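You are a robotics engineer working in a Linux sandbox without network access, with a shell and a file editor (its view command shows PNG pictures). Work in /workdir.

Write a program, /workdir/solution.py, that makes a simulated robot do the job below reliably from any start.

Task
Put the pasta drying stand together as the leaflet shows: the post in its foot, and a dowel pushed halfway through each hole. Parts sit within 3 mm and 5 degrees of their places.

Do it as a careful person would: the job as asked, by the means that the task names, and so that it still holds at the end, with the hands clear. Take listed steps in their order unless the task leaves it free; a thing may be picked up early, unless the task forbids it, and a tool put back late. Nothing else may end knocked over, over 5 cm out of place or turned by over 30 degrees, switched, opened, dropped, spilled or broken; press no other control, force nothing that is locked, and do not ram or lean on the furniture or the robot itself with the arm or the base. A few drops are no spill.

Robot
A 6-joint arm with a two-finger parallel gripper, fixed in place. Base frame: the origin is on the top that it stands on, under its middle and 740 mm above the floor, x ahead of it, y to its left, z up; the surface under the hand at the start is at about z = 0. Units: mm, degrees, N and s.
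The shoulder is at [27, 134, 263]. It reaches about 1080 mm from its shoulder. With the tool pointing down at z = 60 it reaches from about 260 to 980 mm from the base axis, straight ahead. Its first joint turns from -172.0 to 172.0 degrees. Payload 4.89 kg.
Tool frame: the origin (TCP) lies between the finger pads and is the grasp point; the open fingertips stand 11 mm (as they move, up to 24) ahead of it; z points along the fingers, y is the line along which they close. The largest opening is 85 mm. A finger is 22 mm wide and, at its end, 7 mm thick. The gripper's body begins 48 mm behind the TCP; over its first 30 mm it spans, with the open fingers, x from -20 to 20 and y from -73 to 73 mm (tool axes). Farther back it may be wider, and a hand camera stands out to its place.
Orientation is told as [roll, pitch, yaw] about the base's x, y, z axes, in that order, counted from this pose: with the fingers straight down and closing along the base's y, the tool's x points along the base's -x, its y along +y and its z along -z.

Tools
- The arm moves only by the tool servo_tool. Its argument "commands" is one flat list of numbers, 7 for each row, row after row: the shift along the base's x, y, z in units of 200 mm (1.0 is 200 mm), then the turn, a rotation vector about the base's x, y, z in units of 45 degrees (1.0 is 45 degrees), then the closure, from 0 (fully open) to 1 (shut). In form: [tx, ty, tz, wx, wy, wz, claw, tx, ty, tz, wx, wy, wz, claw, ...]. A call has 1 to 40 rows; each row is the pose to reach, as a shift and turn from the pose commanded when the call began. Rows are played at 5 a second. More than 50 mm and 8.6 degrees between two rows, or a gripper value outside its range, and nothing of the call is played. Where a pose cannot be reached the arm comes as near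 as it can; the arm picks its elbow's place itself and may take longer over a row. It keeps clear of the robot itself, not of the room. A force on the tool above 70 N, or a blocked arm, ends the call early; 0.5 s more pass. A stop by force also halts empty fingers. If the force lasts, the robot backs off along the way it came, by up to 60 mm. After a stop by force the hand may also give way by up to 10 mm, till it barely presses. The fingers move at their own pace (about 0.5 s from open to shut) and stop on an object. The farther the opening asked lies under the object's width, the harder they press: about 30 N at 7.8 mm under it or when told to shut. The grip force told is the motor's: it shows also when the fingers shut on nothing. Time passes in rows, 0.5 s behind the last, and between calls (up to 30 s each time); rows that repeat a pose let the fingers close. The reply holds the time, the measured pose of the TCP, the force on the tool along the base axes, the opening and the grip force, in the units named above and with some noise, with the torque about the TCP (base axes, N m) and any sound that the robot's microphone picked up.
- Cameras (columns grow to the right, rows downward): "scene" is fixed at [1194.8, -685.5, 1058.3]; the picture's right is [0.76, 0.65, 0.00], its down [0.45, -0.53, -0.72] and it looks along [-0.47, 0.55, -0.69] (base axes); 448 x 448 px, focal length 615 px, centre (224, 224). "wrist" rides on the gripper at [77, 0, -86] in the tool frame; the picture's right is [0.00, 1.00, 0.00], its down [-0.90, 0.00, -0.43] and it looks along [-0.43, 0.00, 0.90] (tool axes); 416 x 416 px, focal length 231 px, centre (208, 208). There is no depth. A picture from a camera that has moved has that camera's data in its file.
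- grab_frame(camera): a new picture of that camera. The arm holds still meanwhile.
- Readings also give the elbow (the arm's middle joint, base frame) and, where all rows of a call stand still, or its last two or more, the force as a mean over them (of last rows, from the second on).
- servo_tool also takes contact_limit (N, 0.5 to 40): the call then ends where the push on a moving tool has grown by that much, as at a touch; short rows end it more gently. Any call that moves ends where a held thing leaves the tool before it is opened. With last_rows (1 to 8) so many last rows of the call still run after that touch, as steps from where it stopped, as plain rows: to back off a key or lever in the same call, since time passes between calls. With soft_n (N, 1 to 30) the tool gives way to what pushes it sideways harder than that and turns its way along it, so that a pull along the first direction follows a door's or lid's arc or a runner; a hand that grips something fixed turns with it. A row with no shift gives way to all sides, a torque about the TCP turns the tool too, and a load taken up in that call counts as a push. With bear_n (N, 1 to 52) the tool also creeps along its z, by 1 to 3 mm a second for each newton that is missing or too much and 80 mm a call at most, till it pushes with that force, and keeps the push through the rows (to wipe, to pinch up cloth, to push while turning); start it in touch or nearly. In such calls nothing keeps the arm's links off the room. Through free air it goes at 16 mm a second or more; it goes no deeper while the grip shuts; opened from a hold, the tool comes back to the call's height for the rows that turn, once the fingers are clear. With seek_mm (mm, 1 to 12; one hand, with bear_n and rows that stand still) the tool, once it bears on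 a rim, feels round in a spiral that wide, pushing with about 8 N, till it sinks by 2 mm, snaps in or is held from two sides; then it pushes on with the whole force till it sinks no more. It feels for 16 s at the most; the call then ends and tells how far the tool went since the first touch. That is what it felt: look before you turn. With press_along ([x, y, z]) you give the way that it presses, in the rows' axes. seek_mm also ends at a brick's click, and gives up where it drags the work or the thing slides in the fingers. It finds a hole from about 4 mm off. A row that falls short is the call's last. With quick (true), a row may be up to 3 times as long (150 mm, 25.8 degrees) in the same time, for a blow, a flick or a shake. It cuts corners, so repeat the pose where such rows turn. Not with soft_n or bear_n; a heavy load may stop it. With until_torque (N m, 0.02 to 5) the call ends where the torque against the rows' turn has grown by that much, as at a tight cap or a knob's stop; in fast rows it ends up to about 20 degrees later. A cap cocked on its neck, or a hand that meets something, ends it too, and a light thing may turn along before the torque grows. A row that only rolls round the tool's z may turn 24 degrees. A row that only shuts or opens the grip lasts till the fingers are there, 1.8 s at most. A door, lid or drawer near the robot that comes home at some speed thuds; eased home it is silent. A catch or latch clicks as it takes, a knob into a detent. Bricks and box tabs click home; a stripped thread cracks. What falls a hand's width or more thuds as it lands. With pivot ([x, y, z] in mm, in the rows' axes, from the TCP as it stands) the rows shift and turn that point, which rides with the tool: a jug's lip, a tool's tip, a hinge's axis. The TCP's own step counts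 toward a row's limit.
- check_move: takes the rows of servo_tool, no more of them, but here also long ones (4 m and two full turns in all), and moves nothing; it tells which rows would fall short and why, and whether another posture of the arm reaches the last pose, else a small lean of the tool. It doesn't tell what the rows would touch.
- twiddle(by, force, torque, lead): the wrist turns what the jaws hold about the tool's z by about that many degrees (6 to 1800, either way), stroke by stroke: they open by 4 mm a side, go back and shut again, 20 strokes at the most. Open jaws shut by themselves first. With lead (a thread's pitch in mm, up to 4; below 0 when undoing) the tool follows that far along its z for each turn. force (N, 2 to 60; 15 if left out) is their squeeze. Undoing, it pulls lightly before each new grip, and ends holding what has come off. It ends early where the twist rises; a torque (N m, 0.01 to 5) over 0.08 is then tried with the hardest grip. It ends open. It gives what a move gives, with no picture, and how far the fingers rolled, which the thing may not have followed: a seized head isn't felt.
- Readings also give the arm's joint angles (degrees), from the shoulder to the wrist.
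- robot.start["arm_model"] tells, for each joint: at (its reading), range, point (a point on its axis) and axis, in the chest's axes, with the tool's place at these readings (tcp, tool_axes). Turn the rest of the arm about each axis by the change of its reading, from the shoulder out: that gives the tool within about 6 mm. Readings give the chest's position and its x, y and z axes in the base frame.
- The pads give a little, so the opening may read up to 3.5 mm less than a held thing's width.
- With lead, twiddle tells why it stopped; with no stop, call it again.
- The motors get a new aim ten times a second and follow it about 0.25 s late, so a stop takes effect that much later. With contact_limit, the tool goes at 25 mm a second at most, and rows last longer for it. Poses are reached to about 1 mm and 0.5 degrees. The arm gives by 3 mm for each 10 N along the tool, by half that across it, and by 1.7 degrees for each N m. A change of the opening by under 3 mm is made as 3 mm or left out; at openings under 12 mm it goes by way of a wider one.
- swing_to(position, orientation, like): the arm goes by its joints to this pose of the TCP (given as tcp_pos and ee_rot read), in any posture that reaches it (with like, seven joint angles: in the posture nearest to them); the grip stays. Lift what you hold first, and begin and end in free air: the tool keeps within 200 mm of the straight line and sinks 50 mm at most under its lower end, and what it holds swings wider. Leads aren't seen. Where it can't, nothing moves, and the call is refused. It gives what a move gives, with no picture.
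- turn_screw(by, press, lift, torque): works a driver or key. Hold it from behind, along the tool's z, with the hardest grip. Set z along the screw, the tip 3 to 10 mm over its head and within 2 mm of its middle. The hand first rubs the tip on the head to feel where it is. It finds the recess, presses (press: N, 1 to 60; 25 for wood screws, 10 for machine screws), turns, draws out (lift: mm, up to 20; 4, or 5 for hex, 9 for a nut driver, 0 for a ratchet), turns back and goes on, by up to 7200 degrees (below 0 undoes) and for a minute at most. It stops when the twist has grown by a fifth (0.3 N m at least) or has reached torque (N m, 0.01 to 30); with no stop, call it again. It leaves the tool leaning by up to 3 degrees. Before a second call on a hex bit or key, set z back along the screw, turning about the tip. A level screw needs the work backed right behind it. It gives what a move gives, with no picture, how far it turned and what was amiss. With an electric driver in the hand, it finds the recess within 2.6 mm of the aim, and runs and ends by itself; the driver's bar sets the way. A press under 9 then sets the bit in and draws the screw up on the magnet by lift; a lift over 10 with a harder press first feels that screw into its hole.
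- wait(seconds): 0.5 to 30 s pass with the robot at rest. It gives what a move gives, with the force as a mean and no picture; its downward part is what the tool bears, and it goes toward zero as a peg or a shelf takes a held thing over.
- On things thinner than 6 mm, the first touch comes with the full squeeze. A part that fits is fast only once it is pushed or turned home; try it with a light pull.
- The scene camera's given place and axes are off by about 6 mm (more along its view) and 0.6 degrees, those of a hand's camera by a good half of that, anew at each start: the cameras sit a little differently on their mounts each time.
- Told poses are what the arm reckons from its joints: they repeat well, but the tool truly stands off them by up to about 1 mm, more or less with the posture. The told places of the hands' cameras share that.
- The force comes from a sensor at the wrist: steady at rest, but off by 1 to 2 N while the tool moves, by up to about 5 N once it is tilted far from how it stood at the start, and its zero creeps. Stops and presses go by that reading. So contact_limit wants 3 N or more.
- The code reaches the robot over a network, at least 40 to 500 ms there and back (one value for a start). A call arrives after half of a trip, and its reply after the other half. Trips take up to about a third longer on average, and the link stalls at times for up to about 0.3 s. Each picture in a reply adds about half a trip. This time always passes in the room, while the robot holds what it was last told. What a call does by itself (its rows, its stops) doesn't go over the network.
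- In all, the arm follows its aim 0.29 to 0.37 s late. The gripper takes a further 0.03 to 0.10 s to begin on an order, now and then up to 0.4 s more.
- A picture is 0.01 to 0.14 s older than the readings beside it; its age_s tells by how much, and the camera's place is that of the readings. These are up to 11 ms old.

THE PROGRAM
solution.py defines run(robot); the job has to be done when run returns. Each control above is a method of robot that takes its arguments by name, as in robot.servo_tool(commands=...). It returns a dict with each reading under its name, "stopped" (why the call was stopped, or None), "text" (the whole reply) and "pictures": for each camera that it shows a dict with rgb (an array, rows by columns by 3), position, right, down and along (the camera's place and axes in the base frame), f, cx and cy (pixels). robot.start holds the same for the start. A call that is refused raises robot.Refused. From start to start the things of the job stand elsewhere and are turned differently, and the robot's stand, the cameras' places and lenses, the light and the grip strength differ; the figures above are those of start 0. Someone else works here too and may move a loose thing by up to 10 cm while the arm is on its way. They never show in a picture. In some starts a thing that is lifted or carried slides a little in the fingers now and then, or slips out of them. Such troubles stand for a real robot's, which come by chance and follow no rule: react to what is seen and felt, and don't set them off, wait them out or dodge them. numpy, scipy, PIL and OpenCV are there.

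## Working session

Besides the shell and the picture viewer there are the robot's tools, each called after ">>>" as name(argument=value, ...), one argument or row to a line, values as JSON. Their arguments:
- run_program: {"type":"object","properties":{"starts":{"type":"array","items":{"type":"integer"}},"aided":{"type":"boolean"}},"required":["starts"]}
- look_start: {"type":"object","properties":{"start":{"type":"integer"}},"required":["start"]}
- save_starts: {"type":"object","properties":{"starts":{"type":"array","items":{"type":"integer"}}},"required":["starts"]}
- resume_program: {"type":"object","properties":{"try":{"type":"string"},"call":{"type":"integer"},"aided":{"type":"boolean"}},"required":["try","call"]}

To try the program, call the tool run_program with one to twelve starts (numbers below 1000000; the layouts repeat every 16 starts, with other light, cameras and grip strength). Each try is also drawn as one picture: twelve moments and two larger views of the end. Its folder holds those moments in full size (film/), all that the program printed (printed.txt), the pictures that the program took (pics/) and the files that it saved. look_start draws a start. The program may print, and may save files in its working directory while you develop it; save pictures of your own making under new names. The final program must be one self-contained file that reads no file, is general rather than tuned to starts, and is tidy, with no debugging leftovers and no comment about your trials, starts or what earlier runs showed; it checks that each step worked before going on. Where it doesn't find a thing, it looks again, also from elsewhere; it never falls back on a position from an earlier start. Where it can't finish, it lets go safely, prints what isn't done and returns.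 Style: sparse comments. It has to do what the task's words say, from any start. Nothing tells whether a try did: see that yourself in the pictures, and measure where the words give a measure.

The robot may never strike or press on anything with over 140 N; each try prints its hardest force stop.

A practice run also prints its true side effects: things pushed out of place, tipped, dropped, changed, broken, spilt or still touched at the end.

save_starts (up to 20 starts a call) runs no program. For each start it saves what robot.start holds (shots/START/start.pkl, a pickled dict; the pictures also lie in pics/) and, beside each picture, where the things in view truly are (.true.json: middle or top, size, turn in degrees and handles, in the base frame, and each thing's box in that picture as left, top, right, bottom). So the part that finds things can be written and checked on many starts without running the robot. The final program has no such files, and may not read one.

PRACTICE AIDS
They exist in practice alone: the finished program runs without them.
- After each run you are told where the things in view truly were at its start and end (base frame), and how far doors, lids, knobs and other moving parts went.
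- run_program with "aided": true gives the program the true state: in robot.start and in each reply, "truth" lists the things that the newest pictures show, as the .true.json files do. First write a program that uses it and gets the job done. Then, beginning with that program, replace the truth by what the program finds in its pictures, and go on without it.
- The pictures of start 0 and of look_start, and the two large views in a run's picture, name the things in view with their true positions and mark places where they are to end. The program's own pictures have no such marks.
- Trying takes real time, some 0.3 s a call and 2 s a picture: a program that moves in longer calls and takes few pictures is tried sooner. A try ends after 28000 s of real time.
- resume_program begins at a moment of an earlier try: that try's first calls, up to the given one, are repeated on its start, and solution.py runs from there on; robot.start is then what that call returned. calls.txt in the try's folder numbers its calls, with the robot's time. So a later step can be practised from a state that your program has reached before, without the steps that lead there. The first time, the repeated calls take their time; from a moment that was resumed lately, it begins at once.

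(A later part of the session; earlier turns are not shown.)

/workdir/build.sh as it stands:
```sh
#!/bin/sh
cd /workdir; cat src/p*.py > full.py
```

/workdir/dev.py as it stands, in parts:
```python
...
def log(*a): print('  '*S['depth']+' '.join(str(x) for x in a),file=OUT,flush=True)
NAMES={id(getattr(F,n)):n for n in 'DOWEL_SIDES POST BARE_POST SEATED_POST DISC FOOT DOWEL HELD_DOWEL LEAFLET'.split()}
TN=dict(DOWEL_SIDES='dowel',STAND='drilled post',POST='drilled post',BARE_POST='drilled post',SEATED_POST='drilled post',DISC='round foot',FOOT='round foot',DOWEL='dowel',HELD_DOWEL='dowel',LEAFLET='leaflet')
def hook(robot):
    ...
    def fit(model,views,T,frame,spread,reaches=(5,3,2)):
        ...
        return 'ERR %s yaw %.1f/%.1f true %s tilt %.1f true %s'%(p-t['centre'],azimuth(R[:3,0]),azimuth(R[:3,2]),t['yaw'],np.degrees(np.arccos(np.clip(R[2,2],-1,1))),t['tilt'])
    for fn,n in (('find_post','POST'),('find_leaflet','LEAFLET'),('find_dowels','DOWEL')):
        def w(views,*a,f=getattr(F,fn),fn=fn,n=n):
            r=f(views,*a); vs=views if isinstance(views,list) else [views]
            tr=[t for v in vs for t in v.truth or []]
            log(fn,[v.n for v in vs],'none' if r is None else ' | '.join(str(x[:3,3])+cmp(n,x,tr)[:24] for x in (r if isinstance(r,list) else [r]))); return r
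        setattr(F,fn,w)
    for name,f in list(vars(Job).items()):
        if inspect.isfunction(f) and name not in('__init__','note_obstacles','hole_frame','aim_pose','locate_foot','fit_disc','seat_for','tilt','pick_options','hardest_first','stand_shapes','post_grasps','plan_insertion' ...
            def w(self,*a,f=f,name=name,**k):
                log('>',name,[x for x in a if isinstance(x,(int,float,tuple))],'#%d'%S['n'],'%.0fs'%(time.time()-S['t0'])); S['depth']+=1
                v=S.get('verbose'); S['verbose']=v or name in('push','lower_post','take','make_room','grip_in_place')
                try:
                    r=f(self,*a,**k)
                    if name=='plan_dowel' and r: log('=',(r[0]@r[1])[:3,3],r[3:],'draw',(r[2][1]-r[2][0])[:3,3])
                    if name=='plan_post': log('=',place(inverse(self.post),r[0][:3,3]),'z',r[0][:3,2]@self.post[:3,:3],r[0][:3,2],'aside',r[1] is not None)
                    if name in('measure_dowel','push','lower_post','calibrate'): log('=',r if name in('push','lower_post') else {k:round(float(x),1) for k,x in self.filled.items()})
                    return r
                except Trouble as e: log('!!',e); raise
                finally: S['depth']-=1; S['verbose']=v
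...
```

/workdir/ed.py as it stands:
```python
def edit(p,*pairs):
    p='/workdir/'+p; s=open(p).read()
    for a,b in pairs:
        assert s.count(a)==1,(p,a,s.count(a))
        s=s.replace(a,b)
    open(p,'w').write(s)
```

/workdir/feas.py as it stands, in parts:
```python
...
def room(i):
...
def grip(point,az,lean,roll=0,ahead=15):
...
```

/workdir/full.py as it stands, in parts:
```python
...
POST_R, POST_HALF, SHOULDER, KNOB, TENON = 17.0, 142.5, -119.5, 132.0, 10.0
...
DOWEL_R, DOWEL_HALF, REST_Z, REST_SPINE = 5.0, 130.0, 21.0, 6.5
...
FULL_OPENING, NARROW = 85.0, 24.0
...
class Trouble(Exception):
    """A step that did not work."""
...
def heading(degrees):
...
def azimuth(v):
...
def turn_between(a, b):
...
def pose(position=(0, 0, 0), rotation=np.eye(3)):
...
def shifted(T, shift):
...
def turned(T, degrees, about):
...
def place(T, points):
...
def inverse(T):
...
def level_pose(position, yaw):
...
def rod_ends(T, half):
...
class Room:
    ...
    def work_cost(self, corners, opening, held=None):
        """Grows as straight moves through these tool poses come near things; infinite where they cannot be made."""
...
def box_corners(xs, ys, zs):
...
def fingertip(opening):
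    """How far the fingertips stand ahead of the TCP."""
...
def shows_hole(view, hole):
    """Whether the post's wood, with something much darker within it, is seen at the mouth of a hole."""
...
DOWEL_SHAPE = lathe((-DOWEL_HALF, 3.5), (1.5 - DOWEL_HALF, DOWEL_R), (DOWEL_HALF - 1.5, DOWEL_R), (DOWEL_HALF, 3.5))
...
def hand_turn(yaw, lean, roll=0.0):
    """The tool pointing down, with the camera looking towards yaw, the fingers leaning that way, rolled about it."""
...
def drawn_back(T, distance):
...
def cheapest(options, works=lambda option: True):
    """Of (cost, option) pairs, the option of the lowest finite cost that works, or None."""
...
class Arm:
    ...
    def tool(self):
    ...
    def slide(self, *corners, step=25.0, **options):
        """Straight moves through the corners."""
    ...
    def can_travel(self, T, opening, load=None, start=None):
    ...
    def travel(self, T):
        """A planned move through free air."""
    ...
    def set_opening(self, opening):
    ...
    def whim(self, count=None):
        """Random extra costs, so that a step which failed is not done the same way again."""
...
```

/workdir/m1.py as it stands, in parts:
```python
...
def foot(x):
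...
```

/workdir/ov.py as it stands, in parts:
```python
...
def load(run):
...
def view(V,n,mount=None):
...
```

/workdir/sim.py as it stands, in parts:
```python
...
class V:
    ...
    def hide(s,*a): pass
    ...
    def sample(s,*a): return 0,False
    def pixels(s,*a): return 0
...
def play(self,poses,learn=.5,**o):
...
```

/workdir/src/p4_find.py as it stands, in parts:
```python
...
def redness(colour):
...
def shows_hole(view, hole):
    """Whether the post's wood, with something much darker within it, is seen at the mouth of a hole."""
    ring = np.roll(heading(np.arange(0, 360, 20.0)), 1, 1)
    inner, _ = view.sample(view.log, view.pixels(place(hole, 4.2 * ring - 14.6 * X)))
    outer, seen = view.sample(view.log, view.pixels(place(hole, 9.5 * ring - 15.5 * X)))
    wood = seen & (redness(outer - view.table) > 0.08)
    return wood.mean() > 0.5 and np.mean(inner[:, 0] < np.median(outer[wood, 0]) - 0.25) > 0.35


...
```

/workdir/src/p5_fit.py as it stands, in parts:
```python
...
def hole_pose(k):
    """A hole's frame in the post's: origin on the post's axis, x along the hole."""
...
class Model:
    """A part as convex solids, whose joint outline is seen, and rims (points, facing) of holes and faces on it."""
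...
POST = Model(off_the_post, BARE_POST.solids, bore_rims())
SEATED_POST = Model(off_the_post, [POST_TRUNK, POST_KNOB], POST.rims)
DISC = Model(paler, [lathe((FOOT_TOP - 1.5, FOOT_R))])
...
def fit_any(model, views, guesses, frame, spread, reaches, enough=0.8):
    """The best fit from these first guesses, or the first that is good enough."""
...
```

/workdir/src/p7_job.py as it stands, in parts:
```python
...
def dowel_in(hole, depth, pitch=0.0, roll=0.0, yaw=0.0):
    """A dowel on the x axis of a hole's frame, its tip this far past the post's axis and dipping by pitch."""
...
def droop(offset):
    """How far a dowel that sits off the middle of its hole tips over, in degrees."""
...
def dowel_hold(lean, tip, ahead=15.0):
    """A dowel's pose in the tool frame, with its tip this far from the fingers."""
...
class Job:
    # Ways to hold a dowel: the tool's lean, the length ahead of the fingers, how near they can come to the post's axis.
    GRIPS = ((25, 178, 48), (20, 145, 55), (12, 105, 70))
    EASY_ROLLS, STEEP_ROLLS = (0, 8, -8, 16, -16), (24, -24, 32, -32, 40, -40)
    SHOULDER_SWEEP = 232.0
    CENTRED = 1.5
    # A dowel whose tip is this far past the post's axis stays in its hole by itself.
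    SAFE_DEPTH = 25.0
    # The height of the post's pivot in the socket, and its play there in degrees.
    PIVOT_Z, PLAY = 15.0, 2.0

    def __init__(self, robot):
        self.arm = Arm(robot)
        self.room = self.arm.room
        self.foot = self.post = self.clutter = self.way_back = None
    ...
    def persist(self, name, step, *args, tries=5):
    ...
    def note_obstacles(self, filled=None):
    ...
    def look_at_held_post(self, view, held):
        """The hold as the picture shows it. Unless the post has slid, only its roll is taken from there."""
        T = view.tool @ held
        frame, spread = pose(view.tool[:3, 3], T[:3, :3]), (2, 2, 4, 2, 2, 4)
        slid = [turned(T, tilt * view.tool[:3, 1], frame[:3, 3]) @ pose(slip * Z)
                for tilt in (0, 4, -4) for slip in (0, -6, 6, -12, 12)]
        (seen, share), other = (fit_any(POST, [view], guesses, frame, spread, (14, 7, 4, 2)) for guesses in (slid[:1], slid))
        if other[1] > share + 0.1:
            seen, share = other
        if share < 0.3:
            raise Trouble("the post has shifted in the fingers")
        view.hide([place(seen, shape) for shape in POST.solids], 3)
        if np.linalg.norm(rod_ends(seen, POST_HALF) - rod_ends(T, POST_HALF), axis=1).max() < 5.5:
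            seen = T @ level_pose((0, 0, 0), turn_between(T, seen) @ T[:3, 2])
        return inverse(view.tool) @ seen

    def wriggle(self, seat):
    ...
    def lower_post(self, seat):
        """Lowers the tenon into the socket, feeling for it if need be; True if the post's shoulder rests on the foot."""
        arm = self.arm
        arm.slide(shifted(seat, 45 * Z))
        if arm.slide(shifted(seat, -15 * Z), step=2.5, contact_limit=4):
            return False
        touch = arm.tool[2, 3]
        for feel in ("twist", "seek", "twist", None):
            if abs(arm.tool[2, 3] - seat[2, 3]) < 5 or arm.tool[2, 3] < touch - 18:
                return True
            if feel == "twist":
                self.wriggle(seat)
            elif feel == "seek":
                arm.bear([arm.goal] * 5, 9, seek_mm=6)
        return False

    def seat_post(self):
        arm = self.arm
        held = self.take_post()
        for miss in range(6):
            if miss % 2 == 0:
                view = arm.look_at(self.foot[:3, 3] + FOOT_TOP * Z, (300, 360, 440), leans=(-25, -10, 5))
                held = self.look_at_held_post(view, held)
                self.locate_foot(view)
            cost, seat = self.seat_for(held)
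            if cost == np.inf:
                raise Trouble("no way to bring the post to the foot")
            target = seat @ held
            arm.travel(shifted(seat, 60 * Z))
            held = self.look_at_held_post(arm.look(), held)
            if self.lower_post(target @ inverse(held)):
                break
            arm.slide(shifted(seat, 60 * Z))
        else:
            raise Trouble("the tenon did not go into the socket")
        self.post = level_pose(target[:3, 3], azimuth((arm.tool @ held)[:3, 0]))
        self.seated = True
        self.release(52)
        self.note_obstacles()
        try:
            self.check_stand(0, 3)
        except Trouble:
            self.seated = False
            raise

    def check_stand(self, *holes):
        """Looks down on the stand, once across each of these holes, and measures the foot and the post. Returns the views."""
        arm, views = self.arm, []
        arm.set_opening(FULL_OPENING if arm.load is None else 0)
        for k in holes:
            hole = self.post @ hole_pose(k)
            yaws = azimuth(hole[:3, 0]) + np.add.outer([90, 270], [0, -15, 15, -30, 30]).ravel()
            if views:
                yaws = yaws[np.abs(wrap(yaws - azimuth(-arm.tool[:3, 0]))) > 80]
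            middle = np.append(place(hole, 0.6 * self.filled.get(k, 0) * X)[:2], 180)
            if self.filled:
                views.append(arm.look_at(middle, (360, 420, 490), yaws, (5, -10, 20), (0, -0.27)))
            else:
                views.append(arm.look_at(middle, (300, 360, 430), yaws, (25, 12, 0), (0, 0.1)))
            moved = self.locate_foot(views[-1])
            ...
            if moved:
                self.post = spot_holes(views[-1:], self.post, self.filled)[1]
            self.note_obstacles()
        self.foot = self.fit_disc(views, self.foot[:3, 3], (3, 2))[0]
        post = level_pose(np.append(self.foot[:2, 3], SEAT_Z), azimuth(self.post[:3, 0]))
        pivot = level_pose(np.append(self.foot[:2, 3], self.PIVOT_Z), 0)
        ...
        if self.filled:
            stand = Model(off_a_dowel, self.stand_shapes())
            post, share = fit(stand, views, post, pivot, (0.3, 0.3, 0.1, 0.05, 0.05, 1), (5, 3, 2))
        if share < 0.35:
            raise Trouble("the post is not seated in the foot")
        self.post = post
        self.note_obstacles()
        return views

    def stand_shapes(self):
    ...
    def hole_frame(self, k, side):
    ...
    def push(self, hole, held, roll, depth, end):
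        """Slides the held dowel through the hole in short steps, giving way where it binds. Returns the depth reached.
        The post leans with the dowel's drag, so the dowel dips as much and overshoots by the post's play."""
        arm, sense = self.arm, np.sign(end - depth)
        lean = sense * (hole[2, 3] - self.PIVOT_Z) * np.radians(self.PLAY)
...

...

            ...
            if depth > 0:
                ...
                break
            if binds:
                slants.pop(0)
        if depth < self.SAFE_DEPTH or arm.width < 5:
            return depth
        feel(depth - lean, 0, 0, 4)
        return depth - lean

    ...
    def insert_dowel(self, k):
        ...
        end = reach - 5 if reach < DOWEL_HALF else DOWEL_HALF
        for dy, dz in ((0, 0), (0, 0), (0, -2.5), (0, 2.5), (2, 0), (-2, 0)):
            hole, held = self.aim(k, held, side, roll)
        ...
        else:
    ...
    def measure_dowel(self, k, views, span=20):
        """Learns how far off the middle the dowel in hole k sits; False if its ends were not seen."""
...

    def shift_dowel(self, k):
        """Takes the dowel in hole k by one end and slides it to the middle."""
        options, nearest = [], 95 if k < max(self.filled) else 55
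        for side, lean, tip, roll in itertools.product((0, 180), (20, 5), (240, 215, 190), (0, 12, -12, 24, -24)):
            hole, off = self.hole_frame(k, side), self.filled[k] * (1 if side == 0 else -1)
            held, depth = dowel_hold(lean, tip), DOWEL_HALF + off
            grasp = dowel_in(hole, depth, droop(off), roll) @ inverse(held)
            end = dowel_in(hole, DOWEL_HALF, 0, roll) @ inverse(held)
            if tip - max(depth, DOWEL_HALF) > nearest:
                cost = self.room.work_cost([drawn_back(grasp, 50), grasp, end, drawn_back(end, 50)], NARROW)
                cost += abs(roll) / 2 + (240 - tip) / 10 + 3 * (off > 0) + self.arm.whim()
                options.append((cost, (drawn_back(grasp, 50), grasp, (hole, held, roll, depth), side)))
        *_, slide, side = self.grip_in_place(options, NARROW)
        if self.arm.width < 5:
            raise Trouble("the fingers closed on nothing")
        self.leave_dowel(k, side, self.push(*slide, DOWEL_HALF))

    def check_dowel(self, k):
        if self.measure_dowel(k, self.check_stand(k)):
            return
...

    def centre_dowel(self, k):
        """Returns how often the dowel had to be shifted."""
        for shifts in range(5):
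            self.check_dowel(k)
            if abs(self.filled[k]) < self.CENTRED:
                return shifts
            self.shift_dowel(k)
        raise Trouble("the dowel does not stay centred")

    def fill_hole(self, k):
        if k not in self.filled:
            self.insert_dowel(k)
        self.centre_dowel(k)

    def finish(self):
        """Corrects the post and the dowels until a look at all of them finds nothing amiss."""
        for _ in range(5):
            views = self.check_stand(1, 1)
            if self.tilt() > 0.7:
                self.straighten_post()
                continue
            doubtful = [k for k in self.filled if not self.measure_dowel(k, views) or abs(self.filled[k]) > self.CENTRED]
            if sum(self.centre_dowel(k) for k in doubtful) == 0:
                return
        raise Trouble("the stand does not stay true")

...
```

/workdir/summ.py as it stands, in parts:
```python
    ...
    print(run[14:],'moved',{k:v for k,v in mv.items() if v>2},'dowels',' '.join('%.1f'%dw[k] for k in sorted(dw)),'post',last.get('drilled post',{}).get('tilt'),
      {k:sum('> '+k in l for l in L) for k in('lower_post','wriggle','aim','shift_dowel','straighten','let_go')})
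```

```bash
cd /workdir && cat sim.py; ls *.py
```

```text
import sys,time,itertools
from feas import *
from t_route import job
import full as F
from scipy.spatial.transform import Rotation
np.set_printoptions(precision=0,suppress=True,linewidth=220)
class V:
    def __init__(s,a): s.tool=a.tool
    def hide(s,*a): pass
    log=None
    def without(s,*a): return s
    def sample(s,*a): return 0,False
    def pixels(s,*a): return 0
    def without(s,*a): return s
    def set_mount(s,*a): pass
def play(self,poses,learn=.5,**o):
    poses=list(poses); q=self.kin.solve(poses); S['rows']+=len(poses)
    if np.isnan(q).any(): print('   NAN in play',[f.function for f in __import__('inspect').stack(0)[1:4]]); q=q[~np.isnan(q).any(1)]
    if len(q)==0: return False
    T=poses[-1]; self.goal=T
    self.reply=dict(self.reply,**{'tcp_pos':T[:3,3],'ee_rot':Rotation.from_matrix(T[:3,:3]@DOWN).as_euler('xyz',degrees=True),'joint angles':np.insert(q[-1],2,0),'grip_width':max(self.opening,9.6),'stopped':None,'ft_force':[0,0,0]})
    return True
S=dict(rows=0)
Arm.play=play; Arm.look=lambda s:V(s)
F.fit=lambda m,v,T,*a,**k:(T,1.0); F.shows_hole=lambda *a:True; F.find_ends=lambda *a:(0,1.0)
for i in map(int,sys.argv[1:]):
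    J=job(i); t=time.time(); S['rows']=0; J.arm.room.random=np.random.default_rng(int(time.time()))
    if i in(10,14):
        r=np.linalg.norm((place(J.room.leaflet,LEAFLET_TOP)-K.base)[:,:2],axis=1).min(); J.room.leaflet=shifted(J.room.leaflet,{10:16,14:68}[i]*J.room.leaflet[:3,1])
    ALL=list(J.loose); F.find_dowels=lambda v,m,h:[T for T in ALL if np.linalg.norm(T[:3,3]-m)<150 and not any(np.linalg.norm((T-U)[:3,3])<5 for U in used)]
    F.spot_dowels=lambda *a:[T for T in ALL if not any(np.linalg.norm((T-U)[:3,3])<5 for U in used)]
    used=[]; out=[]; td=Job.take_dowel
    def take(k):
        r=td(J,k); S['last']=r; return r
    J.take_dowel=take
    for k in range(len(ALL)):
        ok=J.persist('d%d'%k,J.fill_hole,k,tries=3)
        if ok: used.append(S['last'][0]); out.append('%s/%d'%(S['last'][2],S['last'][3]))
        else: out.append('FAIL')
        if ok and k==2:
            for off in (4,-4):
                J.filled[k]=off; J.persist('c%d'%k,J.centre_dowel,k,tries=2)
    print("  dowels done %.0fs"%(time.time()-t),flush=True)
    for k in list(J.filled):
        for off in (3,-3):
            J.filled[k]=off; J.persist('c%d'%k,J.centre_dowel,k,tries=2)
    P=J.post
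    for a in (0,90,180,270): J.post=turned(P,2*heading(a),J.foot[:3,3]); J.persist('straighten',J.straighten_post,tries=2)
    J.post=P; J.persist('finish',J.finish,tries=2)
    print('L',i,*out,'rows',S['rows'],'%.0fs'%(time.time()-t),flush=True)
collect.py
dbg.py
dev.py
ed.py
feas.py
full.py
lay.py
lib0.py
logs.py
m1.py
m2.py
mont.py
offs.py
ov.py
pf.py
pm.py
pushes.py
showlog.py
sim.py
solution.py
stub.py
summ.py
t_14.py
t_a.py
t_aim.py
t_aim2.py
t_aim3.py
t_aimv.py
t_b.py
t_c.py
t_cl.py
t_coarse.py
t_col.py
t_d.py
t_dist.py
t_e.py
t_ends.py
t_fd.py
t_fd2.py
t_fe.py
t_feat.py
t_fit.py
t_ft.py
t_ft2.py
t_ft3.py
t_hd.py
t_held.py
t_hp.py
t_hp2.py
t_hp3.py
t_l7.py
t_meas.py
t_meas2.py
t_mnt.py
t_mr.py
t_mr2.py
t_off.py
t_pose.py
t_post.py
t_reg.py
t_route.py
t_show.py
t_six.py
t_six2.py
t_six3.py
t_so.py
t_spine.py
t_sv.py
t_wall.py
t_x.py
truthlib.py
vis0.py
```

```bash
cd /workdir && cat > e1.py <<'E'
from ed import edit
edit('src/p5_fit.py',
('''SEATED_POST = Model(''','''HELD_POST = Model(off_the_post, POST.solids, POST.rims, 0.4, ends_count=False)
SEATED_POST = Model('''))
edit('src/p4_find.py',
('''    """Whether the post's wood, with something much darker within it, is seen at the mouth of a hole."""
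    ring = np.roll(heading(np.arange(0, 360, 20.0)), 1, 1)
    inner, _ = view.sample(view.log, view.pixels(place(hole, 4.2 * ring - 14.6 * X)))
    outer, seen = view.sample(view.log, view.pixels(place(hole, 9.5 * ring - 15.5 * X)))
    wood = seen & (redness(outer - view.table) > 0.08)
    return wood.mean() > 0.5 and np.mean(inner[:, 0] < np.median(outer[wood, 0]) - 0.25) > 0.35
''','''    """Whether the post's wood is seen on both sides of a hole, and something much darker in it unless the hand hides that."""
    flanks = np.array([box_corners((-13.5,), (side * 9, side * 11), np.arange(-16, 9, 2)) for side in (1, -1)])
    outer, seen = view.sample(view.log, view.pixels(place(hole, flanks)))
    wood = seen & (redness(outer - view.table) > 0.08)
    if np.any(wood.sum(1) <= 0.5 * seen.sum(1)):
        return False
    ring = 4.2 * np.roll(heading(np.arange(0, 360, 20.0)), 1, 1) - 14.6 * X
    inner, seen = view.sample(view.log, view.pixels(place(hole, ring)))
    return seen.mean() < 0.8 or np.mean(inner[:, 0] < np.median(outer[wood, 0]) - 0.25) > 0.35
'''))
edit('src/p7_job.py',
('''    CENTRED = 1.5
''','''    NEARLY_CENTRED, CENTRED = 15.0, 1.3
'''),
('''        """The hold as the picture shows it. Unless the post has slid, only its roll is taken from there."""
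        T = view.tool @ held
        frame, spread = pose(view.tool[:3, 3], T[:3, :3]), (2, 2, 4, 2, 2, 4)
        slid = [turned(T, tilt * view.tool[:3, 1], frame[:3, 3]) @ pose(slip * Z)
                for tilt in (0, 4, -4) for slip in (0, -6, 6, -12, 12)]
        (seen, share), other = (fit_any(POST, [view], guesses, frame, spread, (14, 7, 4, 2)) for guesses in (slid[:1], slid))
        if other[1] > share + 0.1:
            seen, share = other
        if share < 0.3:
            raise Trouble("the post has shifted in the fingers")
        view.hide([place(seen, shape) for shape in POST.solids], 3)
        if np.linalg.norm(rod_ends(seen, POST_HALF) - rod_ends(T, POST_HALF), axis=1).max() < 5.5:
            seen = T @ level_pose((0, 0, 0), turn_between(T, seen) @ T[:3, 2])
        return inverse(view.tool) @ seen
''','''        """The hold as the picture shows it. A slide along the post hardly shows there."""
        T = view.tool @ held
        frame = pose(view.tool[:3, 3], T[:3, :3])
        guesses = [turned(T, tilt * view.tool[:3, 1], frame[:3, 3]) for tilt in (0, 4, -4, 8, -8)]
        seen, share = fit_any(HELD_POST, [view], guesses, frame, (0.3, 0.5, 1, 0.5, 2, 4), (14, 7, 4, 2), 0.6)
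        if share < 0.4:
            raise Trouble("the post has shifted in the fingers")
        view.hide([place(seen, shape) for shape in POST.solids], 3)
        return inverse(view.tool) @ seen
'''),
('''            if abs(arm.tool[2, 3] - seat[2, 3]) < 5 or''','''            if arm.tool[2, 3] < seat[2, 3] + 10 or'''),
('''        for miss in range(6):
''','''        for miss in range(4):
'''),
('''            self.check_stand(0, 3)
''','''            self.check_stand()
'''),
('''        """Looks down on the stand, once across each of these holes, and measures the foot and the post. Returns the views."""
''','''        """Looks down on the stand, once across each of these holes, and measures the foot and the post. Returns the views.
        A bare post is looked at aslant, from two sides."""
'''),
('''        for k in holes:
            hole = self.post @ hole_pose(k)
''','''        for k in holes if self.filled else (0, 3):
            hole = self.post @ hole_pose(k)
'''),
('''            stand = Model(off_a_dowel, self.stand_shapes())
            post, share = fit(stand, views, post, pivot, (0.3, 0.3, 0.1, 0.05, 0.05, 1), (5, 3, 2))
''','''            stand = Model(off_a_dowel, self.stand_shapes(), ends_count=False)
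            post, share = fit(stand, views, post, pivot, (0.01, 0.01, 0.01, 0.01, 0.01, 1), (5, 3, 2))
'''),
('''            if binds:
                slants.pop(0)
''','''            if binds:
                pitch, yaw = slants.pop(0)
                if -felt[0] > 2.5 and pitch < 4:
                    slants.insert(0, (pitch + 1.3, yaw))
'''),
('''        The post leans with the dowel's drag, so the dowel dips as much and overshoots by the post's play."""
''','''        The post leans with the dowel's drag, so the dowel dips as much, or more in a jam, and overshoots by that lean."""
'''),
('''((0, 0), (0, 0), (0, -2.5), (0, 2.5), (2, 0), (-2, 0)):''','''((0, 0), (0, 1.2), (0, -1.5), (1.5, 0), (-1.5, 0), (0, 3), (0, -3)):'''),
('''    def check_dowel(self, k):
''','''    def nudge_dowel(self, k):
        """Pushes the dowel in hole k to the middle with the shut fingertips; False if its far end is out of reach."""
        arm, options = self.arm, []
        hole = self.hole_frame(k, 180 if self.filled[k] > 0 else 0)
        for lean, roll in itertools.product((10, 20, 30, 2), (0, 12, -12, 24, -24, 36, -36)):
            R = hole[:3, :3] @ hand_turn(0, lean, roll)
            end = pose(place(hole, (-DOWEL_HALF, 0, -2)) - R @ (-11, 0, fingertip(0)), R)
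            start = shifted(end, -(abs(self.filled[k]) + 7) * hole[:3, 0])
            way = [drawn_back(start, 40), start, end]
            options.append((self.room.work_cost(way, 0) + abs(roll) / 4 + abs(lean - 12) / 3 + arm.whim(), way))
        way = cheapest(options, lambda way: arm.can_travel(way[0], 0))
        if way is None:
            return False
        arm.set_opening(0)
        arm.travel(way[0])
        if arm.slide(way[1], step=5, contact_limit=3) and arm.slide(way[2], step=2, contact_limit=3):
            self.filled[k] = 0.0
        arm.slide(way[1], way[0], step=10)
        return True

    def check_dowel(self, k):
'''),
('''    def centre_dowel(self, k):
        """Returns how often the dowel had to be shifted."""
        for shifts in range(5):
            self.check_dowel(k)
            if abs(self.filled[k]) < self.CENTRED:
                return shifts
            self.shift_dowel(k)
        raise Trouble("the dowel does not stay centred")

    def fill_hole(self, k):
        if k not in self.filled:
            self.insert_dowel(k)
        self.centre_dowel(k)
''','''    def fill_hole(self, k):
        if k not in self.filled:
            self.insert_dowel(k)
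        for _ in range(4):
            self.check_dowel(k)
            if abs(self.filled[k]) < self.NEARLY_CENTRED:
                return
            self.shift_dowel(k)
        raise Trouble("the dowel does not slide through")
'''),
('''        """Corrects the post and the dowels until a look at all of them finds nothing amiss."""
        for _ in range(5):
''','''        """Corrects the post and the dowels until a look at all of them finds nothing amiss.
        This comes last because the dowels creep whenever the post rocks."""
        for attempt in range(6):
'''),
('''            doubtful = [k for k in self.filled if not self.measure_dowel(k, views) or abs(self.filled[k]) > self.CENTRED]
            if sum(self.centre_dowel(k) for k in doubtful) == 0:
                return
''','''            for k in [k for k in self.filled if not self.measure_dowel(k, views)]:
                self.check_dowel(k)
            off = [k for k, offset in self.filled.items() if abs(offset) > self.CENTRED]
            if not off:
                return
            for k in off:
                if attempt == 3 or abs(self.filled[k]) > 3 * self.NEARLY_CENTRED or not self.nudge_dowel(k):
                    self.shift_dowel(k)
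'''),
)
E
PYTHONPATH=. python e1.py && ./build.sh && python - <<'E'
import re
s=open('/workdir/sim.py').read()
a=s.index("        if ok and k==2:"); b=s.index("    P=J.post")
s=s[:a]+'''    print("  dowels done %.0fs"%(time.time()-t),flush=True)
    bad=[]
    for q in (0,90):
      P=J.post; J.post=turned(P,q*Z,J.foot[:3,3])
      for k in list(J.filled):
        for off in (3,-3):
            J.filled[k]=off; J.note_obstacles()
            try:
                if not J.nudge_dowel(k): bad.append((q,k,off)); J.persist('c%d'%k,J.shift_dowel,k,tries=2)
            except Trouble as e: print('   nudge',q,k,off,e)
            J.filled[k]=0
      J.post=P
    print('  no nudge',bad)
'''+s[b:]
open('/workdir/sim.py','w').write(s)
E
sed -i "s/'DOWEL_SIDES POST BARE_POST/'HELD_POST DOWEL_SIDES POST BARE_POST/; s/TN=dict(/TN=dict(HELD_POST='drilled post',/; s/name in('push','lower_post','take','make_room','grip_in_place')/name in('push','lower_post','take','make_room','grip_in_place','nudge_dowel')/" dev.py
(python sim.py 0 1 2 3 4 5 6 7 > s1.txt 2>&1 &  python sim.py 8 9 10 11 12 13 14 15 > s2.txt 2>&1; wait); cat s1.txt s2.txt | cut -c1-220
```

```text
  dowels done 17s
  no nudge []
L 0 (180, -12)/130 (180, 24)/130 (180, 0)/90 (180, 0)/90 (180, 0)/130 (180, 0)/130 rows 3128 45s
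  dowels done 13s
  no nudge []
L 1 (0, 0)/35 (0, 0)/35 (0, 0)/35 (180, 0)/130 (180, 0)/130 (180, 0)/130 rows 3208 44s
  dowels done 20s
  no nudge [(0, 3, 3), (90, 5, -3)]
L 2 (180, 0)/35 (0, 0)/90 (0, 0)/35 (0, 0)/90 (0, 0)/35 (0, 0)/130 rows 3272 49s
  dowels done 13s
  no nudge [(0, 0, 3), (0, 3, 3), (90, 0, 3), (90, 5, -3)]
L 3 (0, 0)/130 (0, 0)/130 (0, 0)/130 (0, 0)/130 (0, 0)/130 (180, 24)/130 rows 2907 31s
  dowels done 10s
  no nudge [(0, 2, -3), (90, 5, 3)]
L 4 (180, 0)/35 (180, 0)/90 (180, 0)/35 (180, 0)/35 (180, 0)/130 (0, 0)/130 rows 3293 30s
  dowels done 40s
  no nudge []
L 5 (0, 0)/90 (180, 0)/130 (180, 0)/130 (0, 0)/90 (180, 0)/90 (180, 0)/90 rows 3361 62s
  dowels done 107s
  no nudge []
L 6 (180, 0)/130 (0, 0)/90 (0, 0)/35 (0, 0)/130 (0, 0)/35 (0, 0)/90 rows 3310 127s
  dowels done 17s
  no nudge []
L 7 (0, 0)/90 (180, 0)/35 (0, 0)/35 (180, 0)/130 (0, 0)/130 (180, 0)/130 rows 3306 41s
  dowels done 14s
  no nudge [(0, 1, -3), (0, 2, -3), (0, 3, -3), (90, 0, -3), (90, 4, 3), (90, 5, 3)]
L 8 (180, 0)/35 (180, 0)/130 (180, 0)/35 (180, 0)/35 (180, 0)/130 (180, 0)/130 rows 3115 35s
  dowels done 15s
  no nudge [(0, 3, 3), (90, 5, -3)]
L 9 (180, 0)/35 (0, 0)/130 (0, 0)/35 (0, 0)/35 (0, 0)/130 (0, 0)/130 rows 3345 40s
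  dowels done 14s
  no nudge []
L 10 (180, 0)/130 (180, 0)/130 (180, -12)/130 (180, 0)/130 (0, 0)/130 (0, 0)/130 rows 3071 58s
  dowels done 11s
  no nudge [(0, 1, 3), (0, 2, 3), (0, 3, 3), (90, 0, 3), (90, 4, -3), (90, 5, -3)]
L 11 (0, 0)/35 (0, 0)/35 (0, 0)/90 (0, 0)/130 (0, 0)/130 (0, -12)/130 rows 3074 35s
  dowels done 27s
  no nudge []
L 12 (180, 0)/90 (0, 0)/90 (180, 0)/130 (0, 0)/130 (0, 0)/130 (0, 0)/130 rows 3206 53s
  dowels done 13s
  no nudge []
L 13 (0, 0)/130 (180, 0)/130 (180, 0)/130 (0, 0)/130 (0, 0)/130 (180, 12)/130 rows 3000 39s
  dowels done 32s
  no nudge []
L 14 (0, 0)/90 (180, 0)/90 (0, 0)/90 (0, 0)/130 (0, 0)/130 (0, -24)/130 rows 3175 58s
  dowels done 11s
  no nudge []
L 15 (0, 0)/90 (0, 0)/90 (180, 0)/90 (180, 0)/130 (0, 0)/130 (180, 0)/130 rows 3138 39s
```

```bash
cd /workdir && cat > t_sh.py <<'E'
from ov import *
import glob
# shows_hole on logged aim views: true hole, and displaced stands
for run in sorted(sum([glob.glob('/workdir/runs/%s*'%a) for a in sys.argv[1:]],[])):
    try: d,V=load(run)
    except Exception: continue
    import re
    L=open(run+'/out.txt').read()
    ks=re.findall(r'> aim \[(\d), (\d+)[^\n]*\n(?:[^\n]*\n)*?\s*fit SEATED_POST \[(\d+)\]',L)
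    K={int(n):(int(k),int(s)) for k,s,n in ks}
    res=''; neg=''
    for i,f in enumerate(d['fits']):
        if f[0]=='SEATED_POST' and f[8][0]=='aim' and f[1][0] in K:
            v=view(V,f[1][0]); k,side=K[f[1][0]]
            hd=max([g for g in d['fits'] if g[0]=='HELD_DOWEL' and g[1]==f[1]],key=lambda g:g[7])
            v.hide([place(hd[6],DOWEL_SHAPE)],3)
            hole=level_pose((f[6]@hole_pose(k))[:3,3],azimuth(f[3][:3,0]))
            res+='+' if shows_hole(v,hole) else '-'
            neg+=str(sum(bool(shows_hole(v,hole@pose((0,y,0)))) for y in (-12,12)))
    print(run[14:],res,neg)
E
python t_sh.py 028 029 030
```

```text
028_start80 ++++++ 110010
028_start87 ++++++++++ 0000000010
028_start90 ++++++ 001000
028_start98 ++++++ 000000
029_start103 + 0
029_start106 ++++++ 000001
029_start110 ++++++ 000112
029_start114 +++++ 01110
030_start119 ++++++++ 01000000
030_start120 +++++++++++++++--+-+++++++++++++++++++++++++-+++++++++++++++++++ 0000000000000000000000100000000000000000000011000000001000010100
030_start122 ++++++ 001110
030_start130 +++++++++ 001001101
```

```bash
cd /workdir && cat > e2.py <<'E'
from ed import edit
edit('src/p7_job.py',
('''    def shift_dowel(self, k):
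        """Takes the dowel in hole k by one end and slides it to the middle."""
''','''    def shift_dowel(self, k, target=0.0):
        """Takes the dowel in hole k by one end and slides it to this offset from the middle."""
'''),
('''            hole, off = self.hole_frame(k, side), self.filled[k] * (1 if side == 0 else -1)
            held, depth = dowel_hold(lean, tip), DOWEL_HALF + off
            grasp = dowel_in(hole, depth, droop(off), roll) @ inverse(held)
            end = dowel_in(hole, DOWEL_HALF, 0, roll) @ inverse(held)
            if tip - max(depth, DOWEL_HALF) > nearest:
                cost = self.room.work_cost([drawn_back(grasp, 50), grasp, end, drawn_back(end, 50)], NARROW)
                cost += abs(roll) / 2 + (240 - tip) / 10 + 3 * (off > 0) + self.arm.whim()
                options.append((cost, (drawn_back(grasp, 50), grasp, (hole, held, roll, depth), side)))
''','''            hole, held = self.hole_frame(k, side), dowel_hold(lean, tip)
            depths = DOWEL_HALF + np.array([self.filled[k], target]) * (1 if side == 0 else -1)
            grasp, end = (dowel_in(hole, depth, droop(depth - DOWEL_HALF), roll) @ inverse(held) for depth in depths)
            if tip - depths.max() > nearest:
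                cost = self.room.work_cost([drawn_back(grasp, 50), grasp, end, drawn_back(end, 50)], NARROW)
                cost += abs(roll) / 2 + (240 - tip) / 10 + 3 * (depths[0] > depths[1]) + self.arm.whim()
                options.append((cost, (drawn_back(grasp, 50), grasp, (hole, held, roll, *depths), side)))
'''),
('''self.push(*slide, DOWEL_HALF))''','''self.push(*slide))'''),
('''    def nudge_dowel(self, k):
        """Pushes the dowel in hole k to the middle with the shut fingertips; False if its far end is out of reach."""
        arm, options = self.arm, []
        hole = self.hole_frame(k, 180 if self.filled[k] > 0 else 0)
''','''    def plan_nudge(self, k, offset):
        """A way for the shut fingertips that pushes the dowel in hole k from this offset to the middle, or None."""
        hole, options = self.hole_frame(k, 180 if offset > 0 else 0), []
'''),
('''-(abs(self.filled[k]) + 7) * hole[:3, 0])''','''-(abs(offset) + 7) * hole[:3, 0])'''),
('''abs(lean - 12) / 3 + arm.whim(), way))
        way = cheapest(options, lambda way: arm.can_travel(way[0], 0))
        if way is None:
            return False
        arm.set_opening(0)
''','''abs(lean - 12) / 3 + self.arm.whim(), way))
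        return cheapest(options, lambda way: self.arm.can_travel(way[0], 0))

    def centre_dowel(self, k):
        """A nudge is more exact than a grip. Where only the other end can be nudged, that end is made to stand out."""
        arm, offset = self.arm, self.filled[k]
        way = self.plan_nudge(k, offset) if abs(offset) < 3 * self.NEARLY_CENTRED else None
        if way is None:
            beyond = -4 * np.sign(offset)
            self.shift_dowel(k, beyond if self.plan_nudge(k, beyond) else 0.0)
            return
        arm.set_opening(0)
'''),
('''        arm.slide(way[1], way[0], step=10)
        return True
''','''        arm.slide(way[1], way[0], step=10)
'''),
('''        for attempt in range(6):
''','''        for _ in range(6):
'''),
('''                if attempt == 3 or abs(self.filled[k]) > 3 * self.NEARLY_CENTRED or not self.nudge_dowel(k):
                    self.shift_dowel(k)
''','''                self.centre_dowel(k)
'''),
)
E
PYTHONPATH=. python e2.py && ./build.sh && sed -i "s/'nudge_dowel')/'centre_dowel')/; s/'look_down'):/'look_down','plan_nudge'):/" dev.py && python - <<'E'
s=open('/workdir/sim.py').read()
s=s.replace("if not J.nudge_dowel(k): bad.append((q,k,off)); J.persist('c%d'%k,J.shift_dowel,k,tries=2)","J.centre_dowel(k); J.filled[k] and bad.append((q,k,off,J.filled[k]))")
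open('/workdir/sim.py','w').write(s)
E
python sim.py 8 11 | cut -c1-300; sed -i "s/'shift_dowel','straighten'/'shift_dowel','centre_dowel','straighten'/" summ.py; cat solution.py
```

```text
  dowels done 13s
  no nudge [(0, 1, -3, np.float64(4.0)), (0, 2, -3, np.float64(4.0)), (0, 3, -3, np.float64(4.0)), (90, 0, -3, np.float64(4.0)), (90, 4, 3, np.float64(-4.0)), (90, 5, 3, np.float64(-4.0))]
L 8 (180, 0)/35 (180, 0)/130 (180, 0)/35 (180, 0)/35 (180, 0)/130 (180, 0)/130 rows 3118 32s
  dowels done 12s
  no nudge [(0, 1, 3, np.float64(-4.0)), (0, 2, 3, np.float64(-4.0)), (0, 3, 3, np.float64(-4.0)), (90, 0, 3, np.float64(-4.0)), (90, 4, -3, np.float64(4.0)), (90, 5, -3, np.float64(4.0))]
L 11 (0, 0)/35 (0, 0)/35 (0, 0)/90 (0, 0)/130 (0, 0)/130 (0, -12)/130 rows 3055 28s
import sys; sys.path.insert(0,'/workdir')
from dev import run
```

>>> run_program(
  starts=[120,129,131,132],
  aided=true,
)

```text
start 120: the program ran to its end; ended at 1339 s after 589 calls; force stops 0; side effects: none; picture: runs/031_start120/film.png
truly, at the start (base frame, mm): round foot middle [5.0, -553.0, 14.0], turned -92.0 degrees; drilled post middle [267.0, -344.0, 17.0], turned 9.0 degrees; dowel middle [132.0, -839.0, 21.0], turned 89.0 degrees; dowel middle [85.0, -838.0, 21.0], turned 89.0 degrees; dowel middle [40.0, -837.0, 21.0], turned 89.0 degrees; dowel middle [183.0, -294.0, 21.0], turned 90.0 degrees; dowel middle [136.0, -294.0, 21.0], turned 90.0 degrees; dowel middle [91.0, -294.0, 21.0], turned 90.0 degrees
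truly, at the end (base frame, mm): round foot middle [5.0, -552.0, 14.0], turned -92.0 degrees; drilled post middle [4.0, -551.0, 148.0], turned 88.0 degrees; dowel middle [5.0, -552.0, 128.0], turned 87.0 degrees; dowel middle [5.0, -551.0, 176.0], turned 148.0 degrees; dowel middle [7.0, -552.0, 200.0], turned 177.0 degrees; dowel middle [4.0, -552.0, 248.0], turned -123.0 degrees; dowel middle [4.0, -551.0, 224.0], turned -152.0 degrees; dowel middle [5.0, -551.0, 152.0], turned 118.0 degrees
post: the post is not where it was
post: the fingers met something
last check: the stand does not stay true
last check: the stand does not stay true
last check: the stand does not stay true
Not done: the last check
real time 1193 s, cpu 64 s

start 129: the program ran to its end; ended at 238 s after 102 calls; force stops 0; side effects: none; picture: runs/031_start129/film.png
truly, at the start (base frame, mm): round foot middle [393.0, -391.0, 14.0], turned -126.0 degrees; drilled post middle [525.0, -237.0, 143.0], turned 35.0 degrees; dowel middle [712.0, -489.0, 21.0], turned 136.0 degrees; dowel middle [680.0, -524.0, 21.0], turned 136.0 degrees; dowel middle [649.0, -556.0, 21.0], turned 136.0 degrees; dowel middle [430.0, -54.0, 21.0], turned 114.0 degrees; dowel middle [387.0, -73.0, 21.0], turned 114.0 degrees; dowel middle [346.0, -91.0, 21.0], turned 114.0 degrees; orzo jar middle [-88.0, -329.0, 63.0], turned 145.0 degrees; leaflet middle [309.0, -639.0, 133.0], turned 138.0 degrees; post block middle [251.0, -258.0, 13.0], turned 135.0 degrees; durum flour bag middle [-180.0, -223.0, 90.0], turned 127.0 degrees
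truly, at the end (base frame, mm): round foot middle [393.0, -391.0, 14.0], turned -126.0 degrees; drilled post middle [525.0, -237.0, 143.0], turned 35.0 degrees; dowel middle [712.0, -489.0, 21.0], turned 136.0 degrees; dowel middle [680.0, -524.0, 21.0], turned 136.0 degrees; dowel middle [649.0, -556.0, 21.0], turned 136.0 degrees; dowel middle [430.0, -54.0, 21.0], turned 114.0 degrees; dowel middle [387.0, -73.0, 21.0], turned 114.0 degrees; dowel middle [346.0, -91.0, 21.0], turned 114.0 degrees; dowel rest middle [680.0, -523.0, 11.0], turned 136.0 degrees; dowel rest middle [387.0, -73.0, 11.0], turned 114.0 degrees
post: the post is not where it was
post: the post is not where it was
post: the post is not where it was
post: the post is not where it was
post: the post is not where it was
post: the post is not where it was
post: the post is not where it was
CRASH r/dev.py", line 13, in w
    r=f(**k); S['n']+=1
           ~~~~~~~~~~~~^^
Refused: -0.03764705882352937 is not a number from 0 to 1

real time 213 s, cpu 38 s

start 131: the program ran to its end; ended at 1025 s after 424 calls; force stops 0; side effects: none; picture: runs/031_start131/film.png
truly, at the start (base frame, mm): round foot middle [540.0, -581.0, 14.0], turned -136.0 degrees; drilled post middle [440.0, -31.0, 17.0], turned -127.0 degrees; dowel middle [678.0, -324.0, 21.0], turned 166.0 degrees; dowel middle [666.0, -370.0, 21.0], turned 166.0 degrees; dowel middle [655.0, -413.0, 21.0], turned 166.0 degrees; dowel middle [358.0, -99.0, 21.0], turned 135.0 degrees; dowel middle [325.0, -133.0, 21.0], turned 135.0 degrees; dowel middle [293.0, -164.0, 21.0], turned 135.0 degrees
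truly, at the end (base frame, mm): round foot middle [539.0, -582.0, 14.0], turned -136.0 degrees; drilled post middle [539.0, -582.0, 148.0], turned 44.0 degrees; dowel middle [540.0, -582.0, 224.0], turned -16.0 degrees; dowel middle [539.0, -581.0, 176.0], turned -76.0 degrees; dowel middle [540.0, -581.0, 128.0], turned 45.0 degrees; dowel middle [539.0, -582.0, 248.0], turned -166.0 degrees; dowel middle [539.0, -582.0, 200.0], turned -46.0 degrees; dowel middle [539.0, -582.0, 152.0], turned -104.0 degrees; leaflet middle [371.0, -712.0, 133.0], turned 138.0 degrees
looking round: the leaflet or the post was not found
looking round: the leaflet or the post was not found
last check: the stand does not stay true
The stand is assembled.
real time 944 s, cpu 64 s

start 132: the program ran to its end; ended at 748 s after 357 calls; force stops 0; side effects: none; picture: runs/031_start132/film.png
truly, at the start (base frame, mm): round foot middle [125.0, -552.0, 14.0], turned -81.0 degrees; drilled post middle [19.0, -447.0, 17.0], turned 90.0 degrees; dowel middle [216.0, -851.0, 21.0], turned 74.0 degrees; dowel middle [171.0, -839.0, 21.0], turned 74.0 degrees; dowel middle [127.0, -827.0, 21.0], turned 74.0 degrees; dowel middle [266.0, -246.0, 21.0], turned 101.0 degrees; dowel middle [219.0, -255.0, 21.0], turned 101.0 degrees; dowel middle [176.0, -263.0, 21.0], turned 101.0 degrees; leaflet middle [-124.0, -830.0, 133.0], turned 86.0 degrees; dowel rest middle [171.0, -839.0, 11.0], turned 74.0 degrees
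truly, at the end (base frame, mm): round foot middle [129.0, -554.0, 14.0], turned -82.0 degrees; drilled post middle [129.0, -554.0, 148.0], turned 8.0 degrees; dowel middle [129.0, -555.0, 200.0], turned 98.0 degrees; dowel middle [129.0, -554.0, 176.0], turned -112.0 degrees; dowel middle [128.0, -554.0, 128.0], turned 9.0 degrees; dowel middle [128.0, -554.0, 248.0], turned 157.0 degrees; dowel middle [129.0, -554.0, 224.0], turned 128.0 degrees; dowel middle [128.0, -555.0, 152.0], turned -142.0 degrees
The stand is assembled.
real time 739 s, cpu 37 s
```

```bash
cd /workdir; python summ.py 031; awk '/> finish/{f=1} f' runs/031_start120/out.txt | grep "> finish\|> centre\|> shift\|= {" | awk '/= \{/{last=$0; next} {if(last)print last; last=""; print}' | cut -c1-120 | head -70
```

```text
031_start120 moved {} dowels 0.0 1.0 1.0 2.0 1.4 1.0 post 0 {'lower_post': 1, 'wriggle': 0, 'aim': 9, 'shift_dowel': 4, 'centre_dowel': 25, 'straighten': 0, 'let_go': 6}
031_start129 moved {} dowels  post 0 {'lower_post': 0, 'wriggle': 0, 'aim': 0, 'shift_dowel': 0, 'centre_dowel': 0, 'straighten': 0, 'let_go': 8}
031_start131 moved {} dowels 1.4 0.0 1.0 0.0 1.0 0.0 post 0 {'lower_post': 1, 'wriggle': 1, 'aim': 7, 'shift_dowel': 0, 'centre_dowel': 12, 'straighten': 0, 'let_go': 4}
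031_start132 moved {'round foot': 4} dowels 1.0 1.4 0.0 1.0 0.0 1.0 post 0 {'lower_post': 1, 'wriggle': 1, 'aim': 6, 'shift_dowel': 4, 'centre_dowel': 4, 'straighten': 0, 'let_go': 1}
> finish [] #339 740s
    = {0: 1.0, 1: -1.8, 2: -1.5, 3: 1.5, 4: -3.0, 5: 3.8}
  > centre_dowel [1] #344 746s
  > centre_dowel [2] #349 754s
  > centre_dowel [3] #354 762s
    > shift_dowel [3, np.float64(-4.0)] #354 762s
  > centre_dowel [4] #364 780s
  > centre_dowel [5] #369 790s
    = {0: 0.5, 1: 0.0, 2: -0.5, 3: -2.8, 4: 0.5, 5: -2.2}
  > centre_dowel [3] #381 812s
  > centre_dowel [5] #386 825s
    = {0: 0.2, 1: 0.0, 2: 0.0, 3: -2.8, 4: 0.5, 5: 0.0}
  > centre_dowel [3] #397 849s
    = {0: 0.8, 1: 0.0, 2: -0.2, 3: -2.5, 4: 0.5, 5: -0.2}
  > centre_dowel [3] #408 872s
    = {0: 0.8, 1: 0.0, 2: 0.0, 3: -2.8, 4: 0.5, 5: -0.2}
  > centre_dowel [3] #419 894s
    = {0: 0.8, 1: 0.0, 2: 0.0, 3: -2.8, 4: 0.5, 5: -0.5}
  > centre_dowel [3] #430 914s
> finish [] #438 927s
    = {0: 1.0, 1: 0.0, 2: -0.2, 3: -3.0, 4: 0.8, 5: -0.5}
  > centre_dowel [3] #443 933s
    = {0: 0.2, 1: -0.2, 2: -0.2, 3: -3.5, 4: 0.8, 5: 0.5}
  > centre_dowel [3] #455 952s
    = {0: 0.2, 1: -0.2, 2: 0.0, 3: -3.0, 4: 0.8, 5: 0.2}
  > centre_dowel [3] #467 970s
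    = {0: 0.8, 1: -0.2, 2: -0.2, 3: -2.5, 4: 0.5, 5: 0.0}
  > centre_dowel [3] #478 987s
    = {0: 0.2, 1: -0.2, 2: -0.2, 3: -2.8, 4: 1.0, 5: 0.0}
  > centre_dowel [3] #490 1006s
    = {0: 0.8, 1: 0.0, 2: -0.2, 3: -2.2, 4: 0.8, 5: 1.0}
  > centre_dowel [3] #501 1025s
> finish [] #509 1039s
    = {0: 1.8, 1: 0.0, 2: -1.5, 3: -2.0, 4: 0.8, 5: 0.0}
  > centre_dowel [0] #515 1046s
  > centre_dowel [2] #520 1056s
  > centre_dowel [3] #525 1066s
    = {0: -0.8, 1: 0.0, 2: 0.0, 3: -2.2, 4: 0.8, 5: 1.0}
  > centre_dowel [3] #535 1081s
    = {0: -0.5, 1: 0.0, 2: 0.0, 3: -2.0, 4: 0.5, 5: 0.0}
  > centre_dowel [3] #546 1100s
    = {0: -0.5, 1: 0.0, 2: 0.0, 3: -1.8, 4: 0.5, 5: 0.0}
  > centre_dowel [3] #557 1125s
    = {0: -0.2, 1: 0.0, 2: -0.2, 3: -2.2, 4: 0.5, 5: 0.2}
  > centre_dowel [3] #568 1150s
    = {0: -0.2, 1: 0.0, 2: -0.2, 3: -2.2, 4: 0.8, 5: 1.0}
  > centre_dowel [3] #579 1173s
```

```bash
cd /workdir && python offs.py runs/031_start120 | tail -22; python offs.py runs/031_start131 | tail -14;  python offs.py runs/031_start132 | tail -5
```

```text
65 foot [   5. -553.] post [ 1. -1.] tilt 0
74 foot [   5. -553.] post [0. 0.] tilt 0
106 foot [   5. -553.] post [0. 0.] tilt 0 | z125 -100.0
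125 foot [   5. -553.] post [0. 0.] tilt 0 | z128 1.0
160 foot [   5. -552.] post [0. 1.] tilt 0 | z128 0.0 | z152 -0.9
187 foot [   5. -552.] post [0. 0.] tilt 0 | z128 0.0 | z152 -1.4 | z173 -98.3
206 foot [   5. -552.] post [0. 0.] tilt 0 | z128 0.0 | z152 -2.2 | z176 0.0
233 foot [   5. -552.] post [0. 0.] tilt 0 | z128 0.0 | z152 -1.4 | z176 0.0 | z197 -98.1
253 foot [   5. -552.] post [0. 0.] tilt 0 | z128 0.0 | z152 -1.4 | z176 0.0 | z200 2.0
304 foot [   5. -552.] post [0. 0.] tilt 0 | z128 1.0 | z152 -1.4 | z176 -0.8 | z200 2.0 | z224 3.6
339 foot [   5. -552.] post [0. 1.] tilt 0 | z128 1.0 | z152 -1.4 | z176 -0.8 | z200 2.0 | z224 -2.7 | z248 3.6
378 foot [   5. -552.] post [0. 1.] tilt 0 | z128 1.0 | z152 0.9 | z176 0.5 | z200 -3.0 | z224 0.4 | z248 -0.8
394 foot [   5. -552.] post [0. 1.] tilt 0 | z128 1.0 | z152 0.9 | z176 0.5 | z200 -3.0 | z224 0.4 | z248 0.0
417 foot [   5. -552.] post [-1.  1.] tilt 0 | z128 1.0 | z152 0.9 | z176 0.5 | z200 -3.0 | z224 0.4 | z248 0.5
428 foot [   5. -552.] post [-1.  1.] tilt 0 | z128 1.0 | z152 0.9 | z176 0.5 | z200 -2.0 | z224 0.4 | z248 0.5
441 foot [   5. -552.] post [-1.  0.] tilt 0 | z128 1.0 | z152 0.9 | z176 0.5 | z200 -2.0 | z224 0.4 | z248 0.5
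487 foot [   5. -552.] post [-1.  1.] tilt 0 | z128 1.0 | z152 0.9 | z176 0.5 | z200 -2.0 | z224 0.4 | z248 0.5
499 foot [   5. -552.] post [-1.  0.] tilt 0 | z128 1.0 | z152 0.9 | z176 0.5 | z200 -2.0 | z224 0.4 | z248 0.5
533 foot [   5. -552.] post [-1.  1.] tilt 0 | z128 0.0 | z152 0.9 | z176 0.5 | z200 -2.0 | z224 0.4 | z248 0.5
544 foot [   5. -552.] post [-1.  0.] tilt 0 | z128 0.0 | z152 0.9 | z176 0.5 | z200 -2.0 | z224 0.4 | z248 0.5
555 foot [   5. -552.] post [-1.  1.] tilt 0 | z128 0.0 | z152 0.9 | z176 0.5 | z200 -2.0 | z224 0.4 | z248 0.5
577 foot [   5. -552.] post [-1.  0.] tilt 0 | z128 0.0 | z152 0.9 | z176 0.5 | z200 -2.0 | z224 0.4 | z248 0.5
1 foot [ 540. -581.] post [-100.  550.] tilt 90
76 foot [ 540. -581.] post [ 68. 152.] tilt 79
79 foot [ 540. -581.] post [0. 1.] tilt 1
90 foot [ 541. -581.] post [0. 0.] tilt 0
125 foot [ 539. -582.] post [0. 1.] tilt 0 | z128 3.5
159 foot [ 539. -582.] post [0. 0.] tilt 0 | z128 2.8 | z152 -1.0
197 foot [ 539. -582.] post [0. 0.] tilt 0 | z128 2.8 | z152 -1.0 | z176 1.0
232 foot [ 539. -582.] post [0. 0.] tilt 0 | z128 2.8 | z152 -1.0 | z176 0.0 | z200 0.0
266 foot [ 539. -582.] post [0. 0.] tilt 0 | z128 2.8 | z152 -1.0 | z176 -0.2 | z200 -3.5 | z224 -1.0
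302 foot [ 539. -582.] post [0. 0.] tilt 0 | z128 2.8 | z152 -1.0 | z176 -0.7 | z200 -2.1 | z224 2.9 | z248 0.0
325 foot [ 539. -582.] post [0. 0.] tilt 0 | z128 2.8 | z152 0.0 | z176 -1.0 | z200 0.0 | z224 1.0 | z248 0.0
336 foot [ 539. -582.] post [0. 0.] tilt 0 | z128 2.1 | z152 0.0 | z176 0.0 | z200 0.0 | z224 1.0 | z248 0.0
346 foot [ 539. -582.] post [0. 0.] tilt 0 | z128 2.1 | z152 0.0 | z176 -1.0 | z200 0.0 | z224 1.0 | z248 0.0
389 foot [ 539. -582.] post [0. 0.] tilt 0 | z128 1.4 | z152 0.0 | z176 -1.0 | z200 0.0 | z224 1.0 | z248 0.0
231 foot [ 129. -554.] post [0. 0.] tilt 0 | z128 -2.0 | z152 -0.8 | z176 4.1 | z197 -98.7
250 foot [ 129. -554.] post [0. 0.] tilt 0 | z128 -2.0 | z152 -0.8 | z176 5.4 | z200 2.1
286 foot [ 129. -554.] post [0. 0.] tilt 0 | z128 -1.0 | z152 -0.8 | z176 6.3 | z200 -2.1 | z224 0.6
322 foot [ 129. -554.] post [0. 0.] tilt 0 | z128 -1.0 | z152 -0.8 | z176 6.3 | z200 -3.0 | z224 -2.8 | z248 0.9
354 foot [ 129. -554.] post [0. 0.] tilt 0 | z128 -1.0 | z152 1.4 | z176 0.0 | z200 -1.0 | z224 0.0 | z248 0.9
```

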